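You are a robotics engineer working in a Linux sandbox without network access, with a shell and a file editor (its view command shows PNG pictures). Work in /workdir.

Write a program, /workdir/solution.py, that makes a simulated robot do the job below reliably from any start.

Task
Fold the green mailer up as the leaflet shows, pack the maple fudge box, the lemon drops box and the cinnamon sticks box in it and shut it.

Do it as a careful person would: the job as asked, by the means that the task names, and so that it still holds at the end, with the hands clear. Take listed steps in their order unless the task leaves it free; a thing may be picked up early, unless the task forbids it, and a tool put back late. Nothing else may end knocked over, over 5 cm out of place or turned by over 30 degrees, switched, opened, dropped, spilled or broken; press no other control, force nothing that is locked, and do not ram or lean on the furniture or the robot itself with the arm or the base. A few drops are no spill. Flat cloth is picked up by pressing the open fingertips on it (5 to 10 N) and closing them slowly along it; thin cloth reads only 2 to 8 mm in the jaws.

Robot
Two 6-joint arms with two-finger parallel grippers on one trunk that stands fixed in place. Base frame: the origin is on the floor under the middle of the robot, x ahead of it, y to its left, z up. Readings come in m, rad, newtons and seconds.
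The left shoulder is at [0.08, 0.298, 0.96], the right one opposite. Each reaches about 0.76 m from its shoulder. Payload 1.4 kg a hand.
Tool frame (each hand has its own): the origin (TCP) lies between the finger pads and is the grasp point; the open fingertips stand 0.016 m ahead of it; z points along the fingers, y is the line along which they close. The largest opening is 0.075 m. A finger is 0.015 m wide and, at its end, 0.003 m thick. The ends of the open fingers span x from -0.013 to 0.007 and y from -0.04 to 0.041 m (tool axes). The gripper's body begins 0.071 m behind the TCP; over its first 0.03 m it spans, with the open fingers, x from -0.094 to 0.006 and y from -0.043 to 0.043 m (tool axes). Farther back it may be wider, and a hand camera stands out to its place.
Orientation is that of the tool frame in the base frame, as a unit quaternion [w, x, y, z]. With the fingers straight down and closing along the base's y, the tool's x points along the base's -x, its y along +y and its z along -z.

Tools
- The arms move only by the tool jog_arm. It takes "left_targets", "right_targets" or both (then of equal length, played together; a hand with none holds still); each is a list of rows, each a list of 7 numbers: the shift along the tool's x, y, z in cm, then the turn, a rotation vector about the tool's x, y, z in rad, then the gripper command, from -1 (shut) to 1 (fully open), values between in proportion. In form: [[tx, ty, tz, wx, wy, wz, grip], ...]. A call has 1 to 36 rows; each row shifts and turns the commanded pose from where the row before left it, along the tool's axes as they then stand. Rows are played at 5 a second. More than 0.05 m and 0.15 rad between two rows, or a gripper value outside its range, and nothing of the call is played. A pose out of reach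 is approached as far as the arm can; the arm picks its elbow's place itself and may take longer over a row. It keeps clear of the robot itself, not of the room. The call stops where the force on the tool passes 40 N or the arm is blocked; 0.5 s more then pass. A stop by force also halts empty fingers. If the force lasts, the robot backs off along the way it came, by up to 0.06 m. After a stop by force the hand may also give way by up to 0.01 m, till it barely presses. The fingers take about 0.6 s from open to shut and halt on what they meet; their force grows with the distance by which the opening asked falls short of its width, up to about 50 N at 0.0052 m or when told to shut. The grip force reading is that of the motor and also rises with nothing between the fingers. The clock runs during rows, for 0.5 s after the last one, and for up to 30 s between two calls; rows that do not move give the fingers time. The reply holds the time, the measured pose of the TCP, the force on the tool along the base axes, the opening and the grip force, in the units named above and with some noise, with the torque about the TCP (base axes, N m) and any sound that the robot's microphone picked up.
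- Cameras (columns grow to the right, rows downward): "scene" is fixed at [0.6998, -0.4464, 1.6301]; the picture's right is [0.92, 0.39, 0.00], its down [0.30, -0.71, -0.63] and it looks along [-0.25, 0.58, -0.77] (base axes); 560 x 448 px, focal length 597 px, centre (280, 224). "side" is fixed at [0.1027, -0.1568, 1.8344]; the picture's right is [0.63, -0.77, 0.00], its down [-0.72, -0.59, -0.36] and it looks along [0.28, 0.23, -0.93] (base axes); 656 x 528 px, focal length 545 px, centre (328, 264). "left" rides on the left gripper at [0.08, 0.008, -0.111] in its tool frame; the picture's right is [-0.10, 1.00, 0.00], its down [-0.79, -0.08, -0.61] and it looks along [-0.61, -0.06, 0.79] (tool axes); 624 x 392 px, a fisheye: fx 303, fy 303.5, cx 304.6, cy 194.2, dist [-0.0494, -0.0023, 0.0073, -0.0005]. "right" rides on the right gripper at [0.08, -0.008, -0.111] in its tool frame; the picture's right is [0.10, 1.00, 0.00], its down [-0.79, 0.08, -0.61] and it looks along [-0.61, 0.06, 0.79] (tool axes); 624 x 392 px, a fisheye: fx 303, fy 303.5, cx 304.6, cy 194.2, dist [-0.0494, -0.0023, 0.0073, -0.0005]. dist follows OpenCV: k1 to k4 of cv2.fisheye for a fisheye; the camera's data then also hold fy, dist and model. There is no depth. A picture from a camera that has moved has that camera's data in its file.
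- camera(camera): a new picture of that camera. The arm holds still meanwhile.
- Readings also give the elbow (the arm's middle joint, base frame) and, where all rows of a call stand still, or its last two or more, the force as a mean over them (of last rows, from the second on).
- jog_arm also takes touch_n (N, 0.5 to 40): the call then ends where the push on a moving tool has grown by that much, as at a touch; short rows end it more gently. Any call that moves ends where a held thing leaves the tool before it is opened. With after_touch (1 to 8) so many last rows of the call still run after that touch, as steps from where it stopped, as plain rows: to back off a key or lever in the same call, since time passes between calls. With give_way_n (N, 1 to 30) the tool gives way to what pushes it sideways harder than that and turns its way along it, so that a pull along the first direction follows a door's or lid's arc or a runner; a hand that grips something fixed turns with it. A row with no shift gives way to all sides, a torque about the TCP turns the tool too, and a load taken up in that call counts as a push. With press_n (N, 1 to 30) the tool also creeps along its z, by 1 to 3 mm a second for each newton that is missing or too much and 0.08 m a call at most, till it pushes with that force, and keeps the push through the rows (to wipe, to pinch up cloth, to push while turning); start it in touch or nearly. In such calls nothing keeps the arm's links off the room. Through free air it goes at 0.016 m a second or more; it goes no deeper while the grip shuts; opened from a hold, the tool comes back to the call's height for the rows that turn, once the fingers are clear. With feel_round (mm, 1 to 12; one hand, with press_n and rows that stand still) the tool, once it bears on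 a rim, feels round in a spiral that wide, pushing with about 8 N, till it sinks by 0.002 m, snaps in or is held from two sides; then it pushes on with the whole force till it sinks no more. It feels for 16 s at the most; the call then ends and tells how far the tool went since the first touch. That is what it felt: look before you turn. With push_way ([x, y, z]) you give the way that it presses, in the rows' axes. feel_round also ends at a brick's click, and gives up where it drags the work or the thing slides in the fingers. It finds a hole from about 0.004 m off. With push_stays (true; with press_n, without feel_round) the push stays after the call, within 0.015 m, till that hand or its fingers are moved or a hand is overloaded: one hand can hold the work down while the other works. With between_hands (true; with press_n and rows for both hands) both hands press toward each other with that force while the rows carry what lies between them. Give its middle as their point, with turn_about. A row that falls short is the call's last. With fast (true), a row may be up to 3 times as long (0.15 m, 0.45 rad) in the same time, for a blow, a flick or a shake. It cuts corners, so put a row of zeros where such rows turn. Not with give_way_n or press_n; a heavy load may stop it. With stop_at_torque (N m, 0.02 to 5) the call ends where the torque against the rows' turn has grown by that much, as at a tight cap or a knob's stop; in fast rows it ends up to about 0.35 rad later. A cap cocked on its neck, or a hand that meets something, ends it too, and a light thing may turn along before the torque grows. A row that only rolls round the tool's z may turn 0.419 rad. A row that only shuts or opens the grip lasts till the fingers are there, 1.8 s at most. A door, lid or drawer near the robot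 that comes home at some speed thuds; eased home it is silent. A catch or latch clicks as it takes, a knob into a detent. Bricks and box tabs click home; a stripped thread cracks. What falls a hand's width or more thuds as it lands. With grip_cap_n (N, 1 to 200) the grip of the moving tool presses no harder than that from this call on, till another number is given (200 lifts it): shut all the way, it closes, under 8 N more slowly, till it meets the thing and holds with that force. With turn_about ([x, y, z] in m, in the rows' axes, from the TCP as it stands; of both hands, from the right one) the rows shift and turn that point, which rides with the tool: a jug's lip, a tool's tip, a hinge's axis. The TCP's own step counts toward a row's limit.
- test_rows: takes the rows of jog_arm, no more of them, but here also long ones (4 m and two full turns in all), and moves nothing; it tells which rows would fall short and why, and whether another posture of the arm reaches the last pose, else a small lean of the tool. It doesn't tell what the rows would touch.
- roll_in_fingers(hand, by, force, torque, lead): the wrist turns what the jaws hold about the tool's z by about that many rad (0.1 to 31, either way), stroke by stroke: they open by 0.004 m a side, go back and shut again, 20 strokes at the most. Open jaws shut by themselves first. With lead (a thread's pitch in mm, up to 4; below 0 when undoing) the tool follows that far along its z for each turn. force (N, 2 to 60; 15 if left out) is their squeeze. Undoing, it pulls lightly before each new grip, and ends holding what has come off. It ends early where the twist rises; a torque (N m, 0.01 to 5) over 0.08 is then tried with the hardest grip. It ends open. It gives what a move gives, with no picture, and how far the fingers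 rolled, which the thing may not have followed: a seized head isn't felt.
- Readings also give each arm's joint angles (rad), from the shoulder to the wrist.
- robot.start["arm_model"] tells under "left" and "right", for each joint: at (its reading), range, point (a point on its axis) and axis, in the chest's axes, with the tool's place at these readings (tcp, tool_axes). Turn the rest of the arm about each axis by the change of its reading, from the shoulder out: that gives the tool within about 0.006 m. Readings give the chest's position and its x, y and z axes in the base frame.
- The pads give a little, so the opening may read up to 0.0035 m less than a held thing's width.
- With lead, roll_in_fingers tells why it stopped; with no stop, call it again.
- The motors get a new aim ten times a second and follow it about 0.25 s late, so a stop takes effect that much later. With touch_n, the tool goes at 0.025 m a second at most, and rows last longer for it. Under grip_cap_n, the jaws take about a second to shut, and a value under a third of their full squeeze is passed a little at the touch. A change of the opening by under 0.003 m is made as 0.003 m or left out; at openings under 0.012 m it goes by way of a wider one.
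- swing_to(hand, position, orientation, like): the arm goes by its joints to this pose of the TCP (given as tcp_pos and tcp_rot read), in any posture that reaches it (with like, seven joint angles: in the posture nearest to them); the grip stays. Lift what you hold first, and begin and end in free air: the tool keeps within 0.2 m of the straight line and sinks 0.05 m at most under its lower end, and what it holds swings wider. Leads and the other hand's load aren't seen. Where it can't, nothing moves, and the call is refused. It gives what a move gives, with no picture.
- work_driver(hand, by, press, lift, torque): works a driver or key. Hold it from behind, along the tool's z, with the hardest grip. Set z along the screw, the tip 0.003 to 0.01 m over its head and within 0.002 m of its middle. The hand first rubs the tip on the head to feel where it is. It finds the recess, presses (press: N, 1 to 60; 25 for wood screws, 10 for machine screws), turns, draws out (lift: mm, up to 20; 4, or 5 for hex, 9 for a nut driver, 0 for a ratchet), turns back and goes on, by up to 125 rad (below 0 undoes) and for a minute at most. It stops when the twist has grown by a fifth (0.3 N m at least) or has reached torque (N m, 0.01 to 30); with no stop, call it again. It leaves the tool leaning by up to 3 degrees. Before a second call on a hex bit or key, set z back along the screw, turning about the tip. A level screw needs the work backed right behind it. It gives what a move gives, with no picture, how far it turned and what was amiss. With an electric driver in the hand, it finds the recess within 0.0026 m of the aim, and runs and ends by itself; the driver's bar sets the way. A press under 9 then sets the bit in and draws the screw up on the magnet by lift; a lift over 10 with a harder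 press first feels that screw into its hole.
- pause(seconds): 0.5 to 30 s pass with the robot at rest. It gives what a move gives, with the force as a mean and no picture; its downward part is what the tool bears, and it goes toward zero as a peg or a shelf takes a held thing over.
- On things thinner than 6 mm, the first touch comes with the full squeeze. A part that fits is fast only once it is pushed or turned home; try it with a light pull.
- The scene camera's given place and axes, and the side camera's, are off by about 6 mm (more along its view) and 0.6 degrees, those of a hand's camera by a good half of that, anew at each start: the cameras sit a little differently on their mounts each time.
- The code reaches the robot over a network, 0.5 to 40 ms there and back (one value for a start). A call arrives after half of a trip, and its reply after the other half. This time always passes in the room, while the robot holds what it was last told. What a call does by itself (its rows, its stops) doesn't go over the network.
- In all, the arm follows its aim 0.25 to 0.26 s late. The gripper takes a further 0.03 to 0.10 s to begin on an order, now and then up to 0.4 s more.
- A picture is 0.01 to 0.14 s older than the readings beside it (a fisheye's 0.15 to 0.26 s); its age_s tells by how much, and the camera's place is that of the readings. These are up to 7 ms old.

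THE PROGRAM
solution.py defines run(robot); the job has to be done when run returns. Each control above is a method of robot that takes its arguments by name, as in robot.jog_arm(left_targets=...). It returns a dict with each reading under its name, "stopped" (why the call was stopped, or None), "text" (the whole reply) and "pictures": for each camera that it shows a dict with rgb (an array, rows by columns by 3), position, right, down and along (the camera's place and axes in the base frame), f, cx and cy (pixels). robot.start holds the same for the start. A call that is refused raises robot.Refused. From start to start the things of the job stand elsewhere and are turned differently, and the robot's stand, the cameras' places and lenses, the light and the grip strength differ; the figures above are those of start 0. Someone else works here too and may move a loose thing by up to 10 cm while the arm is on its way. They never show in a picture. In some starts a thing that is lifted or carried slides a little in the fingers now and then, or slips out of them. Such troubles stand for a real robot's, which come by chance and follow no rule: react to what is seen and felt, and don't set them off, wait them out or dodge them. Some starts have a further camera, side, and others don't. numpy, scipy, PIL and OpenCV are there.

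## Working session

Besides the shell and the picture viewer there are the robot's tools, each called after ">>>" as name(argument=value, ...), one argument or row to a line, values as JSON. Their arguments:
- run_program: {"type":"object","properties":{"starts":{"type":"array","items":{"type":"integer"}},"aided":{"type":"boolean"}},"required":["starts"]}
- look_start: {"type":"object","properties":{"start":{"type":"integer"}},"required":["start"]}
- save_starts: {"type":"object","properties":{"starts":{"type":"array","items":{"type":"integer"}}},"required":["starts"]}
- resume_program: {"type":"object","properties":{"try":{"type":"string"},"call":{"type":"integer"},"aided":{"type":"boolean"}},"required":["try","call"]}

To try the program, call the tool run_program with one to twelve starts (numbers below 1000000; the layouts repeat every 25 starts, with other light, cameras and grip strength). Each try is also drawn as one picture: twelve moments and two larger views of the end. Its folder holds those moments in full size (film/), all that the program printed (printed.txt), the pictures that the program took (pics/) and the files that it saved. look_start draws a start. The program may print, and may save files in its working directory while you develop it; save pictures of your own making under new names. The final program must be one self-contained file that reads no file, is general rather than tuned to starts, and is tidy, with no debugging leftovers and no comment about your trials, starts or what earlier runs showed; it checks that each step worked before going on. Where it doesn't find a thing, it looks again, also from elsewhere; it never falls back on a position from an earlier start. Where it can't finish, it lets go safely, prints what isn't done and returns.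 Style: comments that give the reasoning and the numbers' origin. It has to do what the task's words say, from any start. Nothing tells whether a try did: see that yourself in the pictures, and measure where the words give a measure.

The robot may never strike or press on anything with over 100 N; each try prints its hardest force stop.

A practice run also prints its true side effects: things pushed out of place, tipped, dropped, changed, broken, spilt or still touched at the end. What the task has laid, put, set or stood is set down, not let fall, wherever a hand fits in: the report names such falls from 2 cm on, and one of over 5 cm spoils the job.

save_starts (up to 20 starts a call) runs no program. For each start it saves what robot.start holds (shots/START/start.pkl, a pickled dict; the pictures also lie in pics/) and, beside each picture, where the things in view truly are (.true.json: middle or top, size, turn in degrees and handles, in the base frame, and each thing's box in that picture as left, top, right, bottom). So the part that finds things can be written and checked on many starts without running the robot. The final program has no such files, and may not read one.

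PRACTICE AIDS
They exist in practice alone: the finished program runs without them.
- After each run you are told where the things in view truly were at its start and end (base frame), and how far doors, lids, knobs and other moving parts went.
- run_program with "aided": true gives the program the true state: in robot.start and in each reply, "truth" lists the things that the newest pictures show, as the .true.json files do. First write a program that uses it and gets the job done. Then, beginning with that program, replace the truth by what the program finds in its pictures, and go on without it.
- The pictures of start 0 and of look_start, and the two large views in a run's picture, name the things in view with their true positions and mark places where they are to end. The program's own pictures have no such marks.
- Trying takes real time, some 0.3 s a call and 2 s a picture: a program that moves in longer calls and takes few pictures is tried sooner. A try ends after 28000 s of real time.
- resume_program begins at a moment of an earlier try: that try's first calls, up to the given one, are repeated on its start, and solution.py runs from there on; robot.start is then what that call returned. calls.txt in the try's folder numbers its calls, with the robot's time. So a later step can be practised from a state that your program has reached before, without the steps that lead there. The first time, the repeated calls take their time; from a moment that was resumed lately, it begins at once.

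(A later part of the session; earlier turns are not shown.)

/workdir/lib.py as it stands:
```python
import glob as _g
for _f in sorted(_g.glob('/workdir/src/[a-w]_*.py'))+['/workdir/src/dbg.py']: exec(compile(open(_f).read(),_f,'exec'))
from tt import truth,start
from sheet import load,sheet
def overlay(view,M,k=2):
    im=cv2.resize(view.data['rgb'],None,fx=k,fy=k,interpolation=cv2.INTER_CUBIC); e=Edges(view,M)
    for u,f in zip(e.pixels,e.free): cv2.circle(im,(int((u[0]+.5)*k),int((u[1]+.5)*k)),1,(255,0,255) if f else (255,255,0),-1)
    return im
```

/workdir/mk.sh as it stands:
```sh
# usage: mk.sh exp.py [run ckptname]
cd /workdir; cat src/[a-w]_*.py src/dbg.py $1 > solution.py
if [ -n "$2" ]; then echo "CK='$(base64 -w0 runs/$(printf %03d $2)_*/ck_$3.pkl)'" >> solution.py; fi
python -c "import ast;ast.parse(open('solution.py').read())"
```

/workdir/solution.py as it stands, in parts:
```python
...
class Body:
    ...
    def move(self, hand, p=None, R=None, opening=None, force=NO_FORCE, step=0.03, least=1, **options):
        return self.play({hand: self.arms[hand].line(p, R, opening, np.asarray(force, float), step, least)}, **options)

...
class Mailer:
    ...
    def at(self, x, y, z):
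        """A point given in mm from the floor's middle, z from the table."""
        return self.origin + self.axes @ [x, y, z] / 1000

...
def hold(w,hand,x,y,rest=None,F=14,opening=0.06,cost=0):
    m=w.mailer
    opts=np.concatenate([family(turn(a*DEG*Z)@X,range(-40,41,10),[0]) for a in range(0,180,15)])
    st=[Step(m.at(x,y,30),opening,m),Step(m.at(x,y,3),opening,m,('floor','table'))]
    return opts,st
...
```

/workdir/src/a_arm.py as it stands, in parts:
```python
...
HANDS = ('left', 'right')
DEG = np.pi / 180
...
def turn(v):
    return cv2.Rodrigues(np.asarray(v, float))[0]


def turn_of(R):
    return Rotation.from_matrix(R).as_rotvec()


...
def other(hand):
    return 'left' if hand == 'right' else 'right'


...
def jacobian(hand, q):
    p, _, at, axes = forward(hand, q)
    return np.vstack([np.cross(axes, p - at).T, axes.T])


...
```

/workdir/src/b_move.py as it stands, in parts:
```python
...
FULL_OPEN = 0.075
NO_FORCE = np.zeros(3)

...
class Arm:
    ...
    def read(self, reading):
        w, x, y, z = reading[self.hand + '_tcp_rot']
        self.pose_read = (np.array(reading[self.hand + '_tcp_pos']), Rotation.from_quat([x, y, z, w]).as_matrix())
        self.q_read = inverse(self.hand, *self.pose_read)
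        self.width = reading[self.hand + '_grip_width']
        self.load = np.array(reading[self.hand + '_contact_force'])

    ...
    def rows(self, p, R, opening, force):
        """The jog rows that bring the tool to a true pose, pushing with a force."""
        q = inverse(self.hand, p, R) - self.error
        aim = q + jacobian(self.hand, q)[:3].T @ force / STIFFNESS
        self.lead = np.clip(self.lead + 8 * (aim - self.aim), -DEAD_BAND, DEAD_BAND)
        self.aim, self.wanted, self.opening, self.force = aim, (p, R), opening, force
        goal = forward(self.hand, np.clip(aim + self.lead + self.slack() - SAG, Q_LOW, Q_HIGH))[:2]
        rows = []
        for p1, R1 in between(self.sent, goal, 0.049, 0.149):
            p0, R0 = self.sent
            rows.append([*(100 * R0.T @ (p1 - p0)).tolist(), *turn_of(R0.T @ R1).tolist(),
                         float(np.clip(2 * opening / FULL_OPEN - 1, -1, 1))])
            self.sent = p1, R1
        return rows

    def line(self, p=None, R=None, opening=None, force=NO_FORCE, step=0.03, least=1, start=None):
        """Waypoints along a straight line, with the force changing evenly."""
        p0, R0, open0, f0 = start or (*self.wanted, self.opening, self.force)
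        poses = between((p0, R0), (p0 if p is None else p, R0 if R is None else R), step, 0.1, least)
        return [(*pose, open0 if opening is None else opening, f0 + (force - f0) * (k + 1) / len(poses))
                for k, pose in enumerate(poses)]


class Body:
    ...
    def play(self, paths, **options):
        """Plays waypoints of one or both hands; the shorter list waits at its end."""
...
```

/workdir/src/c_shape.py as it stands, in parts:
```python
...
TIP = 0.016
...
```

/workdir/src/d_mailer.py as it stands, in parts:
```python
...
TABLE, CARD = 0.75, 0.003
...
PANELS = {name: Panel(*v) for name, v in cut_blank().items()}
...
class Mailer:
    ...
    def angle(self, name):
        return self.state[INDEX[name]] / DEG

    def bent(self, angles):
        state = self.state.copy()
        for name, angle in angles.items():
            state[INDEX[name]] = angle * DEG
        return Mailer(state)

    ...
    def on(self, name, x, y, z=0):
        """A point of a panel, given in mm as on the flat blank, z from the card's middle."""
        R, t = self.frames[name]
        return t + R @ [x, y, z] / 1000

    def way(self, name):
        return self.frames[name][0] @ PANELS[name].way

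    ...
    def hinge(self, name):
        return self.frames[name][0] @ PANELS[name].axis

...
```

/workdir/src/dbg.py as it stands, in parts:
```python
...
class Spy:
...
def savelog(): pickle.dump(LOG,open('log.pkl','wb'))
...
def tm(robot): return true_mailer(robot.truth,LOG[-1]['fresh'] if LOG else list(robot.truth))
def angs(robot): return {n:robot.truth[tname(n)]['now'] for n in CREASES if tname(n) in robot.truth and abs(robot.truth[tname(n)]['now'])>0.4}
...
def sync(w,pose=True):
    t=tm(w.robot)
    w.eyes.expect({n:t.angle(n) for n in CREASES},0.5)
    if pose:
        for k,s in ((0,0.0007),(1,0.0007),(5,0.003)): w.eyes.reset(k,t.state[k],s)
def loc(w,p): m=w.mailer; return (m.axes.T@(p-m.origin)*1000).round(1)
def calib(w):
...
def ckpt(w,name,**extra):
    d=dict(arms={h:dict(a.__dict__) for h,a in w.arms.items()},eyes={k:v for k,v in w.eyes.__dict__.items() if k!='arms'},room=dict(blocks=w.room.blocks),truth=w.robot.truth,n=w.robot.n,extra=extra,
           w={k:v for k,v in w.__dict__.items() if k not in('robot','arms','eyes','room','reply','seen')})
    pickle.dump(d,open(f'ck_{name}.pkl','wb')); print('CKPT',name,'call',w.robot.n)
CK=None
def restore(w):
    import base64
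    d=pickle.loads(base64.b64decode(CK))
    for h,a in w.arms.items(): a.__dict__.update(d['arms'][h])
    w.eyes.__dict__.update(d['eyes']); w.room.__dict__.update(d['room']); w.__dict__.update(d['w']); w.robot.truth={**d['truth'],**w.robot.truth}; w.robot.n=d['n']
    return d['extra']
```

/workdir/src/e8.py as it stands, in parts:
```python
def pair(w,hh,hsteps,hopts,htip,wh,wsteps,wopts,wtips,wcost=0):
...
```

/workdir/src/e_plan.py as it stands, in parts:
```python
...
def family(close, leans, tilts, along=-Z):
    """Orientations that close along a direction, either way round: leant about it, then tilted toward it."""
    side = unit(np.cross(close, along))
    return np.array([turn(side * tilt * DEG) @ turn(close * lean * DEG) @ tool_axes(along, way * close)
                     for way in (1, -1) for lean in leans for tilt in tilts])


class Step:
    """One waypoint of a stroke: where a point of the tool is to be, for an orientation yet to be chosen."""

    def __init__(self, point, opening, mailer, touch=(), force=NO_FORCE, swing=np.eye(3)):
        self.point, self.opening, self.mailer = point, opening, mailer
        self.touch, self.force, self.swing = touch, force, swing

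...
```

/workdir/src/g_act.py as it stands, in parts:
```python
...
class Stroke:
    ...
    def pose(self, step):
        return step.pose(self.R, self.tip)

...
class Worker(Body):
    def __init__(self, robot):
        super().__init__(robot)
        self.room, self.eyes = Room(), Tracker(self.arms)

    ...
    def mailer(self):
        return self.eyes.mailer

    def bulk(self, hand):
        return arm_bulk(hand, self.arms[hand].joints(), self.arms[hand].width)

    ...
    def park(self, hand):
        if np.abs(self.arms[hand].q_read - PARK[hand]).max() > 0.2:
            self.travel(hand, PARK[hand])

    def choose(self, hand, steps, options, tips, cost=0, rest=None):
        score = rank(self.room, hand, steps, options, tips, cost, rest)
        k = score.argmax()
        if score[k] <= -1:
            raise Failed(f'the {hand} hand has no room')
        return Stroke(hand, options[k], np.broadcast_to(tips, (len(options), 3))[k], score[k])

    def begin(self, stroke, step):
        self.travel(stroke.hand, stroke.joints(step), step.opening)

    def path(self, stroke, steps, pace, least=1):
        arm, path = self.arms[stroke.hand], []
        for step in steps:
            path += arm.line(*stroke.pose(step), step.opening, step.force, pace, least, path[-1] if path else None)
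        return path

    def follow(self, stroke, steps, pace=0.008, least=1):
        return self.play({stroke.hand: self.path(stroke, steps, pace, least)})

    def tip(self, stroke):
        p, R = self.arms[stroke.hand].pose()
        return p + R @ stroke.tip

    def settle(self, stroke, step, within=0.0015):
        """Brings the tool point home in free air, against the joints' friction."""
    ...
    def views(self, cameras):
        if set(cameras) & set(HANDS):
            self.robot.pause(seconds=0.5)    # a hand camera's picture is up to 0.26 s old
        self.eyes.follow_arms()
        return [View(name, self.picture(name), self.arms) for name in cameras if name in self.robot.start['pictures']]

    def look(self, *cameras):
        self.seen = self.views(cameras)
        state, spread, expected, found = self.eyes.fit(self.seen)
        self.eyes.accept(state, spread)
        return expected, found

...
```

```bash
cd /workdir; python - <<'E'
s=open('src/b_move.py').read()
s=s.replace("NO_FORCE = np.zeros(3)","NO_FORCE = np.zeros(6)    # force, and torque about the TCP").replace("jacobian(self.hand, q)[:3].T @ force","jacobian(self.hand, q).T @ force")
open('src/b_move.py','w').write(s)
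s=open('src/e_plan.py').read()
s=s.replace("touch=(), force=NO_FORCE, swing=np.eye(3)):","touch=(), force=0 * Z, swing=np.eye(3), torque=0 * Z):").replace("self.touch, self.force, self.swing = touch, force, swing","self.touch, self.force, self.swing, self.torque = touch, force, swing, torque")
open('src/e_plan.py','w').write(s)
s=open('src/g_act.py').read()
s=s.replace("            path += arm.line(*stroke.pose(step), step.opening, step.force, pace","            p, R = stroke.pose(step)\n            wrench = np.r_[step.force, np.cross(step.point - p, step.force) + step.torque]\n            path += arm.line(p, R, step.opening, wrench, pace")
s=s.replace("def follow(self, stroke, steps, pace=0.008, least=1):\n        return self.play({stroke.hand: self.path(stroke, steps, pace, least)})","def follow(self, stroke, steps, pace=0.008, least=1, **options):\n        return self.play({stroke.hand: self.path(stroke, steps, pace, least)}, **options)")
open('src/g_act.py','w').write(s)
s=open('src/dbg.py').read()
s=s.replace("    for h,a in w.arms.items(): a.__dict__.update(d['arms'][h])\n","    for h,a in w.arms.items(): a.__dict__.update(d['arms'][h]); a.force=np.r_[a.force,0,0,0][:6]\n")
open('src/dbg.py','w').write(s)
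E
cat > src/e9.py <<'E'
def pinch(w,name,along,hands,top=45,cap=9,press=18,gap=4,trace=True):
    m=w.mailer; P=PANELS[name]; n=m.way(name); ax=m.hinge(name); O=0.075
    L=(P.corners@P.way).max()-P.crease@P.way
    R0,t0=m.frames[name]; hinge=t0+R0@(P.crease+np.abs(P.axis)*along/1000); hinge[2]=TABLE+CARD
    anchor=hinge+(L+gap/1000-O)*n
    opts=turn(-ax*2.3*DEG)@family(n,range(-30,31,5),[0])
    tips=np.array([[0.005*np.clip(-R[2,0]*20,-1,1),-np.sign(R[:,1]@n)*O/2,TIP] for R in opts])
    T=(name,'table',P.parent)
    roll=lambda a,o=O,**k: Step(anchor,o,m.bent({name:a}),T,swing=turn(ax*a*DEG),**k)
    st=[Step(anchor+0.025*Z,O,m),roll(0),roll(top/2),roll(top)]
    best=None
    for h in hands:
        try: s=w.choose(h,st,opts,tips,0.0001*np.abs(opts[:,:,2]@ax)/DEG,w.bulk(other(h)))
        except Failed: continue
        if best is None or s.spare>best.spare: best=s
    S=best; A=w.arms[S.hand]; print('pinch',name,S.hand,S.spare,m.axes.T@S.R[:,2])
    w.begin(S,st[0]); w.look(S.hand); anchor=anchor+(w.mailer.on(name,*(P.crease*1000+np.abs(P.axis)*along))-m.on(name,*(P.crease*1000+np.abs(P.axis)*along)))*[1,1,0]
    off=w.settle(S,Step(anchor+0.008*Z,O,m)); print('over',loc(w,w.tip(S)),loc(w,anchor),off)
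    w.follow(S,[Step(anchor-0.003*Z+off,O,m)],0.003); print('touch',loc(w,w.tip(S)),A.load); anchor=w.tip(S)
    w.follow(S,[roll(0,force=-press*Z,torque=-ax*0.35)],least=4); print('down',loc(w,w.tip(S)),A.load)
    w.follow(S,[roll(0,0,force=-press*Z,torque=-ax*0.35)],least=7,grip_cap_n=cap); print('shut',loc(w,w.tip(S)),A.width,w.reply[S.hand+'_grip_force'])
    S.tip=S.tip*[1,A.width/O,1]; anchor=w.tip(S)
    for a in (5,10,15,20,30,top):
        w.follow(S,[roll(a,0,force=-press*Z,torque=ax*0.1)],least=3); print(a,loc(w,w.tip(S)),round(turn_of(A.pose()[1]@S.R.T)@ax/DEG,1),A.width,angs(w.robot))
        if a>=10 and tm(w.robot).angle(name)<2: break
    w.follow(S,[roll(a,O)],least=3,grip_cap_n=200); print('rel',angs(w.robot))
    w.follow(S,[Step(anchor+0.02*Z-0.05*turn(ax*a*DEG)@S.R[:,2],O,m,swing=turn(ax*a*DEG))]); print('off',angs(w.robot)); w.robot.pause(seconds=3); print(angs(w.robot))
    sync(w)
def run(robot):
    robot=Spy(robot); w=Worker(robot)
    try:
        if CK: restore(w)
        else: calib(w); ckpt(w,'cal')
        pinch(w,'front',-40,HANDS); w.park('left'); w.park('right'); w.look('scene','side'); ckpt(w,'front')
        pinch(w,'inner R',0,HANDS); w.park('left'); w.park('right'); w.look('scene','side')
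        pinch(w,'back ear R',85,HANDS); w.park('left'); w.park('right'); w.look('scene','side')
    finally: savelog()
E
sh mk.sh src/e9.py 15 cal; head -30 runs/015_start4/calls.txt | tail -8 | cut -c1-150
```

```text
23 45.9 s camera
24 50.2 s jog_arm
25 57.1 s jog_arm
26 58.5 s jog_arm
27 59.8 s jog_arm
28 63.8 s jog_arm
29 64.8 s pause
30 64.8 s camera
```

>>> resume_program(
  try="015_start4",
  call=24,
  aided=true,
)

```text
start 4: the program crashed; ended at 58 s after 2 calls; force stops 0; side effects: none; picture: runs/016_start4/film.png
truly, at the start (base frame, m): green mailer middle [0.417, -0.141, 0.751], turned -80.0 degrees; maple fudge box middle [0.342, -0.53, 0.774], turned -90.0 degrees; green mailer inside top [0.421, -0.141, 0.753], turned -80.0 degrees; lemon drops box middle [0.43, -0.53, 0.774], turned -90.0 degrees; cinnamon sticks box middle [0.518, -0.53, 0.774], turned -90.0 degrees; green mailer left front ear middle [0.308, -0.043, 0.751], turned to -0.0 degrees (shut 90.0, open 0.0); green mailer right front ear middle [0.347, -0.27, 0.751], turned to -0.0 degrees (shut 90.0, open 0.0); green mailer left wall top middle [0.388, 0.024, 0.751], turned to 0.0 degrees (shut 90.0, open 0.0); green mailer left outer wall middle [0.395, -0.014, 0.751], turned to -0.0 degrees (shut 90.0, open 0.0); green mailer left inner wall middle [0.382, 0.062, 0.751], turned to 0.0 degrees (shut 90.0, open 0.0); green mailer front wall middle [0.327, -0.157, 0.751], turned to 0.0 degrees (shut 90.0, open 0.0); green mailer right outer wall middle [0.439, -0.268, 0.751], turned to -0.0 degrees (shut 90.0, open 0.0); green mailer right wall top middle [0.446, -0.307, 0.751], turned to 0.0 degrees (shut 90.0, open 0.0); green mailer right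 inner wall middle [0.452, -0.344, 0.751], turned to 0.0 degrees (shut 90.0, open 0.0); green mailer left back ear middle [0.487, -0.012, 0.751], turned to 0.0 degrees (shut 90.0, open 0.0); green mailer back wall middle [0.508, -0.126, 0.751], turned to -0.0 degrees (shut 90.0, open 0.0)
truly, at the end (base frame, m): green mailer middle [0.417, -0.141, 0.751], turned -80.0 degrees; maple fudge box middle [0.342, -0.53, 0.774], turned -90.0 degrees; green mailer inside top [0.421, -0.141, 0.753], turned -80.0 degrees; lemon drops box middle [0.43, -0.53, 0.774], turned -90.0 degrees; cinnamon sticks box middle [0.518, -0.53, 0.774], turned -90.0 degrees; green mailer front wall middle [0.327, -0.157, 0.751], turned to 0.0 degrees (shut 90.0, open 0.0); green mailer left front ear middle [0.308, -0.043, 0.751], turned to -0.0 degrees (shut 90.0, open 0.0); green mailer left outer wall middle [0.395, -0.014, 0.751], turned to -0.0 degrees (shut 90.0, open 0.0); green mailer left wall top middle [0.388, 0.024, 0.751], turned to 0.0 degrees (shut 90.0, open 0.0); green mailer right front ear middle [0.347, -0.27, 0.751], turned to -0.0 degrees (shut 90.0, open 0.0); green mailer left inner wall middle [0.382, 0.062, 0.751], turned to 0.0 degrees (shut 90.0, open 0.0); green mailer back wall middle [0.508, -0.126, 0.751], turned to -0.0 degrees (shut 90.0, open 0.0); green mailer right outer wall middle [0.439, -0.268, 0.751], turned to -0.0 degrees (shut 90.0, open 0.0); green mailer left back ear middle [0.487, -0.012, 0.751], turned to 0.0 degrees (shut 90.0, open 0.0); green mailer right wall top middle [0.446, -0.307, 0.751], turned to 0.0 degrees (shut 90.0, open 0.0); green mailer right back ear middle [0.526, -0.239, 0.751], turned to 0.0 degrees (shut 90.0, open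 0.0)
truly, parts that move: green mailer left front ear turns from 90 (shut) to 0 (open) degrees: -0 at the start, -0 to -0 on the way, -0 at the end; green mailer right front ear turns from 90 (shut) to 0 (open) degrees: -0 at the start, -0 to -0 on the way, -0 at the end; green mailer left wall top turns from 90 (shut) to 0 (open) degrees: 0 at the start, 0 to 0 on the way, 0 at the end; green mailer left outer wall turns from 90 (shut) to 0 (open) degrees: -0 at the start, -0 to -0 on the way, -0 at the end; green mailer left inner wall turns from 90 (shut) to 0 (open) degrees: 0 at the start, 0 to 0 on the way, 0 at the end; green mailer front wall turns from 90 (shut) to 0 (open) degrees: 0 at the start, 0 to 0 on the way, 0 at the end; green mailer right outer wall turns from 90 (shut) to 0 (open) degrees: -0 at the start, -0 to -0 on the way, -0 at the end; green mailer right wall top turns from 90 (shut) to 0 (open) degrees: 0 at the start, 0 to 0 on the way, 0 at the end
pinch front left 0.008320271205678954 [ 0.423  0.037 -0.906]
Traceback (most recent call last):
  File "solution.py", line 1003, in run
    pinch(w,'front',-40,HANDS); w.park('left'); w.park('right'); w.look('scene','side'); ckpt(w,'front')
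    ~~~~~^^^^^^^^^^^^^^^^^^^^^
  File "solution.py", line 986, in pinch
    w.begin(S,st[0]); w.look(S.hand); anchor=anchor+(w.mailer.on(name,*(P.crease*1000+np.abs(P.axis)*along))-m.on(name,*(P.crease*1000+np.abs(P.axis)*along)))*[1,1,0]
                      ~~~~~~^^^^^^^^
  File "solution.py", line 881, in look
    state, spread, expected, found = self.eyes.fit(self.seen)
                                     ~~~~~~~~~~~~~^^^^^^^^^^^
  File "solution.py", line 754, in fit
    slopes, offsets, sigmas, groups, reach, found, panel = map(np.concatenate, zip(*parts))
    ^^^^^^^^^^^^^^^^^^^^^^^^^^^^^^^^^^^^^^^^^^^^^^^^^^^^
ValueError: not enough values to unpack (expected 7, got 0)
```

```bash
cd /workdir; sed -i "s/if name in self.robot.start\['pictures'\]\]/if name in self.cameras]/; s/        self.room, self.eyes = Room(), Tracker(self.arms)/&\n        self.cameras = list(robot.start['pictures'])/" src/g_act.py; sed -i "s/    for h,a in w.arms.items(): a.__dict__.update/    w.cameras=CAMERAS\n&/" src/dbg.py; sh mk.sh src/e9.py 15 cal
```

```text
(no output)
```

>>> resume_program(
  try="015_start4",
  call=24,
  aided=true,
)

```text
start 4: the program ran to its end; ended at 164 s after 59 calls; force stops 0; side effects: none; picture: runs/017_start4/film.png
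truly, at the start (base frame, m): green mailer middle [0.417, -0.141, 0.751], turned -80.0 degrees; maple fudge box middle [0.342, -0.53, 0.774], turned -90.0 degrees; green mailer inside top [0.421, -0.141, 0.753], turned -80.0 degrees; lemon drops box middle [0.43, -0.53, 0.774], turned -90.0 degrees; cinnamon sticks box middle [0.518, -0.53, 0.774], turned -90.0 degrees; green mailer left front ear middle [0.308, -0.043, 0.751], turned to -0.0 degrees (shut 90.0, open 0.0); green mailer right front ear middle [0.347, -0.27, 0.751], turned to -0.0 degrees (shut 90.0, open 0.0); green mailer left wall top middle [0.388, 0.024, 0.751], turned to 0.0 degrees (shut 90.0, open 0.0); green mailer left outer wall middle [0.395, -0.014, 0.751], turned to -0.0 degrees (shut 90.0, open 0.0); green mailer left inner wall middle [0.382, 0.062, 0.751], turned to 0.0 degrees (shut 90.0, open 0.0); green mailer front wall middle [0.327, -0.157, 0.751], turned to 0.0 degrees (shut 90.0, open 0.0); green mailer right outer wall middle [0.439, -0.268, 0.751], turned to -0.0 degrees (shut 90.0, open 0.0); green mailer right wall top middle [0.446, -0.307, 0.751], turned to 0.0 degrees (shut 90.0, open 0.0); green mailer right inner wall middle [0.452, -0.344, 0.751], turned to 0.0 degrees (shut 90.0, open 0.0); green mailer left back ear middle [0.487, -0.012, 0.751], turned to 0.0 degrees (shut 90.0, open 0.0); green mailer back wall middle [0.508, -0.126, 0.751], turned to -0.0 degrees (shut 90.0, open 0.0)
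truly, at the end (base frame, m): green mailer middle [0.414, -0.141, 0.752], turned -80.0 degrees; maple fudge box middle [0.342, -0.53, 0.774], turned -90.0 degrees; green mailer inside top [0.418, -0.14, 0.753], turned -80.0 degrees; lemon drops box middle [0.43, -0.53, 0.774], turned -90.0 degrees; cinnamon sticks box middle [0.518, -0.53, 0.774], turned -90.0 degrees; presents board middle [0.43, -0.53, 0.758], turned -90.0 degrees; blue gym shorts middle [0.47, 0.498, 0.785], its own corners (two of the hem, then the upper outer ends) [[0.501, 0.541, 0.755], [0.403, 0.521, 0.755], [0.404, 0.559, 0.774], [0.48, 0.608, 0.756]], the middle of its top edge [0.384, 0.496, 0.807], 21% lying open; shallow washing basket middle [0.46, 0.49, 0.772], turned 0.0 degrees; green mailer right front ear middle [0.344, -0.27, 0.752], turned to 0.0 degrees (shut 90.0, open 0.0); green mailer right inner wall middle [0.448, -0.343, 0.761], turned to 16.2 degrees (shut 90.0, open 0.0); green mailer right wall top middle [0.442, -0.307, 0.752], turned to -0.9 degrees (shut 90.0, open 0.0)
truly, parts that move: green mailer left front ear turns from 90 (shut) to 0 (open) degrees: -0 at the start, -0 to 0.1 on the way, 0.1 at the end; green mailer right front ear turns from 90 (shut) to 0 (open) degrees: -0 at the start, -0 to -0 on the way, 0 at the end; green mailer left wall top turns from 90 (shut) to 0 (open) degrees: 0 at the start, 0 to 0 on the way, -0 at the end; green mailer left outer wall turns from 90 (shut) to 0 (open) degrees: -0 at the start, -0 to 0.2 on the way, 0.1 at the end; green mailer left inner wall turns from 90 (shut) to 0 (open) degrees: 0 at the start, 0 to 0 on the way, -0 at the end; green mailer front wall turns from 90 (shut) to 0 (open) degrees: 0 at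 the start, 0 to 8.3 on the way, 0.1 at the end; green mailer right outer wall turns from 90 (shut) to 0 (open) degrees: -0 at the start, -0.1 to 0.2 on the way, 0.1 at the end; green mailer right wall top turns from 90 (shut) to 0 (open) degrees: 0 at the start, -1 to 1 on the way, -0.9 at the end
pinch front left 0.008320271205678954 [ 0.423  0.037 -0.906]
over [-36.  -54.4  15.1] [-40.  -56.5   3. ] [-0.     0.001 -0.003]
touch [-39.5 -57.8   6.3] [ 0.2 -0.6  8.2]
down [-41.  -59.2   2.8] [ 1.7  0.6 19.1]
shut [-42.3 -58.6   2.6] 0.066 7.0
5 [-41.6 -61.1   3.3] 3.8 0.0658 {'front': 3.8}
10 [-41.9 -61.4   3.3] 8.7 0.0658 {'front': 8.3}
15 [-41.7 -56.4   1.7] 13.8 0.0526 {}
rel {}
off {}
{}
CKPT front call 42
pinch inner R right 0.0009740608440873325 [-0.04   0.    -0.999]
over [169.4  -0.   12.2] [169.7   0.    3. ] [-0.001  0.    -0.001]
touch [169.4  -0.2   5.1] [ 0.9 -0.9  5.5]
down [169.7  -0.4   2.8] [-0.8 -0.6 19.7]
shut [165.8  -0.5   2.9] 0.0658 11.2
5 [170.   -0.2   3.5] 4.3 0.0658 {'top R': -0.5, 'inner R': 5.4}
10 [169.8  -0.4   3.5] 9.5 0.0658 {'inner R': 10.1}
15 [169.1  -0.4   3.5] 14.2 0.0658 {'top R': 0.6, 'inner R': 14.5}
20 [168.4  -0.5   3.6] 19.1 0.0658 {'top R': 0.8, 'inner R': 19.4}
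30 [167.1  -0.9   2.6] 28.6 0.0658 {'top R': 1.0, 'inner R': 28.9}
45 [166.    1.6   1.3] 43.1 0.0655 {'top R': 1.0, 'inner R': 43.7}
rel {'top R': -1.0, 'inner R': 16.2}
off {'top R': -1.0, 'inner R': 16.2}
{'top R': -1.0, 'inner R': 16.2}
pinch back ear R right 0.01029004238874988 [-0.04   0.087 -0.995]
over [70.9 84.3 11.4] [72. 85.  3.] [ 0.001 -0.002 -0.002]
touch [71.6 86.9  5.2] [1.7 1.  4.2]
down [69.8 85.7  2.2] [-4.5 -0.1 19.2]
shut [68.5 85.9  2.3] 0.067 8.0
5 [72.8 85.6  3.1] 4.7 0.0668 {'back ear R': 6.9, 'top R': -1.0, 'inner R': 16.2}
10 [73.5 89.   3. ] 10.2 0.0634 {'back ear R': 13.3, 'top R': -0.9, 'inner R': 16.2}
15 [74.2 89.3  1.4] 15.4 0.0585 {'back ear R': 17.7, 'top R': -0.9, 'inner R': 16.2}
20 [73.3 89.   1. ] 20.0 0.058 {'back ear R': 23.6, 'top R': -0.9, 'inner R': 16.2}
30 [68.9 89.1 -3.3] 29.7 0.0423 {'back ear R': 7.6, 'top R': -0.9, 'inner R': 16.2}
45 [ 63.   89.1 -13. ] 42.8 0.0199 {'back ear R': 7.6, 'top R': -0.9, 'inner R': 16.2}
rel {'back ear R': 7.6, 'top R': -0.9, 'inner R': 16.2}
off {'back ear R': 7.6, 'top R': -0.9, 'inner R': 16.2}
{'back ear R': 7.6, 'top R': -0.9, 'inner R': 16.2}
```

```bash
cd /workdir
python - <<'E'
s=open('/workdir/src/e8.py').read(); p=s[:s.index('def run')]
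s=open('/workdir/src/e9.py').read(); open('/workdir/src/e_common.txt','w').write(p+s[:s.index('def run')])
E
cp src/e_common.txt src/e10.py; cat >> src/e10.py <<'E'
def run(robot):
    robot=Spy(robot); w=Worker(robot)
    try:
        restore(w)
        pinch(w,'inner R',0,HANDS); m=w.mailer; ckpt(w,'inner')
        w.move('right',w.arms['right'].wanted[0]+0.06*Z)
        hopts,hst=hold(w,'left',-72,0)
        n=-m.axes@X; opts=family(n,range(-30,31,10),(-45,45)); opts=opts[opts[:,:,2]@n>0]
        def arc(a,r=120): return Step(m.at(93.3+r*np.cos(a*DEG),0,1.5+r*np.sin(a*DEG)),0,None,('table',))
        H,S=pair(w,'left',hst,hopts,TIP*Z,'right',[arc(3,160),arc(3),arc(60),arc(100),arc(130)],opts,TIP*Z)
        w.begin(H,hst[0]); w.follow(H,hst[1:2]); w.follow(H,[Step(w.tip(H)-0.002*Z,0.06,m,(),-16*Z)],least=4)
        w.begin(S,Step(m.at(260,0,40),0,m)); w.follow(S,[arc(3,165),arc(3)])
        for top in (30,50,70,90,90,110,130):
            w.follow(S,[arc(a) for a in range(10,top+1,10)],0.015); a1=angs(robot); P=loc(w,w.tip(S)); L=w.arms['right'].load
            if top==90: robot.pause(seconds=8)
            w.follow(S,[arc(a) for a in range(top,0,-10)]+[arc(4)],0.02); print(top,P,L,a1,'->',angs(robot))
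        robot.pause(seconds=20); print(angs(robot))
        sync(w); w.look('right','left','scene','side')
    finally: savelog()
E
sh mk.sh src/e10.py 17 front; sed -n '15,22p' runs/017_start4/calls.txt;  tail -1 runs/017_start4/calls.txt
```

```text
15 38.1 s jog_arm
16 39.1 s pause
17 39.2 s camera
18 41.1 s jog_arm
19 42.1 s pause
20 42.1 s camera
21 44.9 s jog_arm
22 45.9 s pause
83 163.8 s camera
```

```bash
cd /workdir && ls && wc -l src/* && cat src/e10.py && cat src/e_common.txt
```

```text
an1.py
an2.py
an3.py
an4.py
an5.py
cam.py
lg.py
lib.py
map.py
mk.sh
pics
runs
sheet.py
shots
solution.py
src
start0
t1.py
t2.py
t3.py
t4.py
t5.py
t6.py
tt.py
v
  101 src/a_arm.py
  105 src/b_move.py
   38 src/c_shape.py
  106 src/d_mailer.py
   76 src/dbg.py
   25 src/e1.py
   58 src/e10.py
   31 src/e2.py
   35 src/e3.py
   33 src/e4.py
   39 src/e5.py
   37 src/e6.py
   22 src/e7.py
   51 src/e8.py
   37 src/e9.py
   39 src/e_common.txt
  145 src/e_plan.py
  302 src/f_see.py
   98 src/g_act.py
  131 src/x_base.py
   51 src/x_vis.py
 1560 total
def pair(w,hh,hsteps,hopts,htip,wh,wsteps,wopts,wtips,wcost=0):
    score=rank(w.room,wh,wsteps,wopts,wtips,wcost); wtips=np.broadcast_to(wtips,(len(wopts),3)); best=None
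    for k in np.argsort(-score)[:5]:
        if score[k]<=-1: break
        s=Stroke(wh,wopts[k],wtips[k],score[k]); B=[arm_bulk(wh,s.joints(x),x.opening) for x in wsteps]
        rest=(np.vstack([b[0] for b in B]),np.concatenate([b[1] for b in B]))
        sc=rank(w.room,hh,hsteps,hopts,htip,0,rest); j=sc.argmax()
        v=min(sc[j],score[k])+0.1*(sc[j]+score[k])
        if best is None or v>best[0]: best=(v,Stroke(hh,hopts[j],htip,sc[j]),s)
    print('pair',best[1].spare,best[2].spare,w.mailer.axes.T@best[1].R[:,2],w.mailer.axes.T@best[2].R[:,2])
    return best[1:]
def pinch(w,name,along,hands,top=45,cap=9,press=18,gap=4,trace=True):
    m=w.mailer; P=PANELS[name]; n=m.way(name); ax=m.hinge(name); O=0.075
    L=(P.corners@P.way).max()-P.crease@P.way
    R0,t0=m.frames[name]; hinge=t0+R0@(P.crease+np.abs(P.axis)*along/1000); hinge[2]=TABLE+CARD
    anchor=hinge+(L+gap/1000-O)*n
    opts=turn(-ax*2.3*DEG)@family(n,range(-30,31,5),[0])
    tips=np.array([[0.005*np.clip(-R[2,0]*20,-1,1),-np.sign(R[:,1]@n)*O/2,TIP] for R in opts])
    T=(name,'table',P.parent)
    roll=lambda a,o=O,**k: Step(anchor,o,m.bent({name:a}),T,swing=turn(ax*a*DEG),**k)
    st=[Step(anchor+0.025*Z,O,m),roll(0),roll(top/2),roll(top)]
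    best=None
    for h in hands:
        try: s=w.choose(h,st,opts,tips,0.0001*np.abs(opts[:,:,2]@ax)/DEG,w.bulk(other(h)))
        except Failed: continue
        if best is None or s.spare>best.spare: best=s
    S=best; A=w.arms[S.hand]; print('pinch',name,S.hand,S.spare,m.axes.T@S.R[:,2])
    w.begin(S,st[0]); w.look(S.hand); anchor=anchor+(w.mailer.on(name,*(P.crease*1000+np.abs(P.axis)*along))-m.on(name,*(P.crease*1000+np.abs(P.axis)*along)))*[1,1,0]
    off=w.settle(S,Step(anchor+0.008*Z,O,m)); print('over',loc(w,w.tip(S)),loc(w,anchor),off)
    w.follow(S,[Step(anchor-0.003*Z+off,O,m)],0.003); print('touch',loc(w,w.tip(S)),A.load); anchor=w.tip(S)
    w.follow(S,[roll(0,force=-press*Z,torque=-ax*0.35)],least=4); print('down',loc(w,w.tip(S)),A.load)
    w.follow(S,[roll(0,0,force=-press*Z,torque=-ax*0.35)],least=7,grip_cap_n=cap); print('shut',loc(w,w.tip(S)),A.width,w.reply[S.hand+'_grip_force'])
    S.tip=S.tip*[1,A.width/O,1]; anchor=w.tip(S)
    for a in (5,10,15,20,30,top):
        w.follow(S,[roll(a,0,force=-press*Z,torque=ax*0.1)],least=3); print(a,loc(w,w.tip(S)),round(turn_of(A.pose()[1]@S.R.T)@ax/DEG,1),A.width,angs(w.robot))
        if a>=10 and tm(w.robot).angle(name)<2: break
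    w.follow(S,[roll(a,O)],least=3,grip_cap_n=200); print('rel',angs(w.robot))
    w.follow(S,[Step(anchor+0.02*Z-0.05*turn(ax*a*DEG)@S.R[:,2],O,m,swing=turn(ax*a*DEG))]); print('off',angs(w.robot)); w.robot.pause(seconds=3); print(angs(w.robot))
    sync(w)
def run(robot):
    robot=Spy(robot); w=Worker(robot)
    try:
        restore(w)
        pinch(w,'inner R',0,HANDS); m=w.mailer; ckpt(w,'inner')
        w.move('right',w.arms['right'].wanted[0]+0.06*Z)
        hopts,hst=hold(w,'left',-72,0)
        n=-m.axes@X; opts=family(n,range(-30,31,10),(-45,45)); opts=opts[opts[:,:,2]@n>0]
        def arc(a,r=120): return Step(m.at(93.3+r*np.cos(a*DEG),0,1.5+r*np.sin(a*DEG)),0,None,('table',))
        H,S=pair(w,'left',hst,hopts,TIP*Z,'right',[arc(3,160),arc(3),arc(60),arc(100),arc(130)],opts,TIP*Z)
        w.begin(H,hst[0]); w.follow(H,hst[1:2]); w.follow(H,[Step(w.tip(H)-0.002*Z,0.06,m,(),-16*Z)],least=4)
        w.begin(S,Step(m.at(260,0,40),0,m)); w.follow(S,[arc(3,165),arc(3)])
        for top in (30,50,70,90,90,110,130):
            w.follow(S,[arc(a) for a in range(10,top+1,10)],0.015); a1=angs(robot); P=loc(w,w.tip(S)); L=w.arms['right'].load
            if top==90: robot.pause(seconds=8)
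            w.follow(S,[arc(a) for a in range(top,0,-10)]+[arc(4)],0.02); print(top,P,L,a1,'->',angs(robot))
        robot.pause(seconds=20); print(angs(robot))
        sync(w); w.look('right','left','scene','side')
    finally: savelog()
def pair(w,hh,hsteps,hopts,htip,wh,wsteps,wopts,wtips,wcost=0):
    score=rank(w.room,wh,wsteps,wopts,wtips,wcost); wtips=np.broadcast_to(wtips,(len(wopts),3)); best=None
    for k in np.argsort(-score)[:5]:
        if score[k]<=-1: break
        s=Stroke(wh,wopts[k],wtips[k],score[k]); B=[arm_bulk(wh,s.joints(x),x.opening) for x in wsteps]
        rest=(np.vstack([b[0] for b in B]),np.concatenate([b[1] for b in B]))
        sc=rank(w.room,hh,hsteps,hopts,htip,0,rest); j=sc.argmax()
        v=min(sc[j],score[k])+0.1*(sc[j]+score[k])
        if best is None or v>best[0]: best=(v,Stroke(hh,hopts[j],htip,sc[j]),s)
    print('pair',best[1].spare,best[2].spare,w.mailer.axes.T@best[1].R[:,2],w.mailer.axes.T@best[2].R[:,2])
    return best[1:]
def pinch(w,name,along,hands,top=45,cap=9,press=18,gap=4,trace=True):
    m=w.mailer; P=PANELS[name]; n=m.way(name); ax=m.hinge(name); O=0.075
    L=(P.corners@P.way).max()-P.crease@P.way
    R0,t0=m.frames[name]; hinge=t0+R0@(P.crease+np.abs(P.axis)*along/1000); hinge[2]=TABLE+CARD
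    anchor=hinge+(L+gap/1000-O)*n
    opts=turn(-ax*2.3*DEG)@family(n,range(-30,31,5),[0])
    tips=np.array([[0.005*np.clip(-R[2,0]*20,-1,1),-np.sign(R[:,1]@n)*O/2,TIP] for R in opts])
    T=(name,'table',P.parent)
    roll=lambda a,o=O,**k: Step(anchor,o,m.bent({name:a}),T,swing=turn(ax*a*DEG),**k)
    st=[Step(anchor+0.025*Z,O,m),roll(0),roll(top/2),roll(top)]
    best=None
    for h in hands:
        try: s=w.choose(h,st,opts,tips,0.0001*np.abs(opts[:,:,2]@ax)/DEG,w.bulk(other(h)))
        except Failed: continue
        if best is None or s.spare>best.spare: best=s
    S=best; A=w.arms[S.hand]; print('pinch',name,S.hand,S.spare,m.axes.T@S.R[:,2])
    w.begin(S,st[0]); w.look(S.hand); anchor=anchor+(w.mailer.on(name,*(P.crease*1000+np.abs(P.axis)*along))-m.on(name,*(P.crease*1000+np.abs(P.axis)*along)))*[1,1,0]
    off=w.settle(S,Step(anchor+0.008*Z,O,m)); print('over',loc(w,w.tip(S)),loc(w,anchor),off)
    w.follow(S,[Step(anchor-0.003*Z+off,O,m)],0.003); print('touch',loc(w,w.tip(S)),A.load); anchor=w.tip(S)
    w.follow(S,[roll(0,force=-press*Z,torque=-ax*0.35)],least=4); print('down',loc(w,w.tip(S)),A.load)
    w.follow(S,[roll(0,0,force=-press*Z,torque=-ax*0.35)],least=7,grip_cap_n=cap); print('shut',loc(w,w.tip(S)),A.width,w.reply[S.hand+'_grip_force'])
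    S.tip=S.tip*[1,A.width/O,1]; anchor=w.tip(S)
    for a in (5,10,15,20,30,top):
        w.follow(S,[roll(a,0,force=-press*Z,torque=ax*0.1)],least=3); print(a,loc(w,w.tip(S)),round(turn_of(A.pose()[1]@S.R.T)@ax/DEG,1),A.width,angs(w.robot))
        if a>=10 and tm(w.robot).angle(name)<2: break
    w.follow(S,[roll(a,O)],least=3,grip_cap_n=200); print('rel',angs(w.robot))
    w.follow(S,[Step(anchor+0.02*Z-0.05*turn(ax*a*DEG)@S.R[:,2],O,m,swing=turn(ax*a*DEG))]); print('off',angs(w.robot)); w.robot.pause(seconds=3); print(angs(w.robot))
    sync(w)
```

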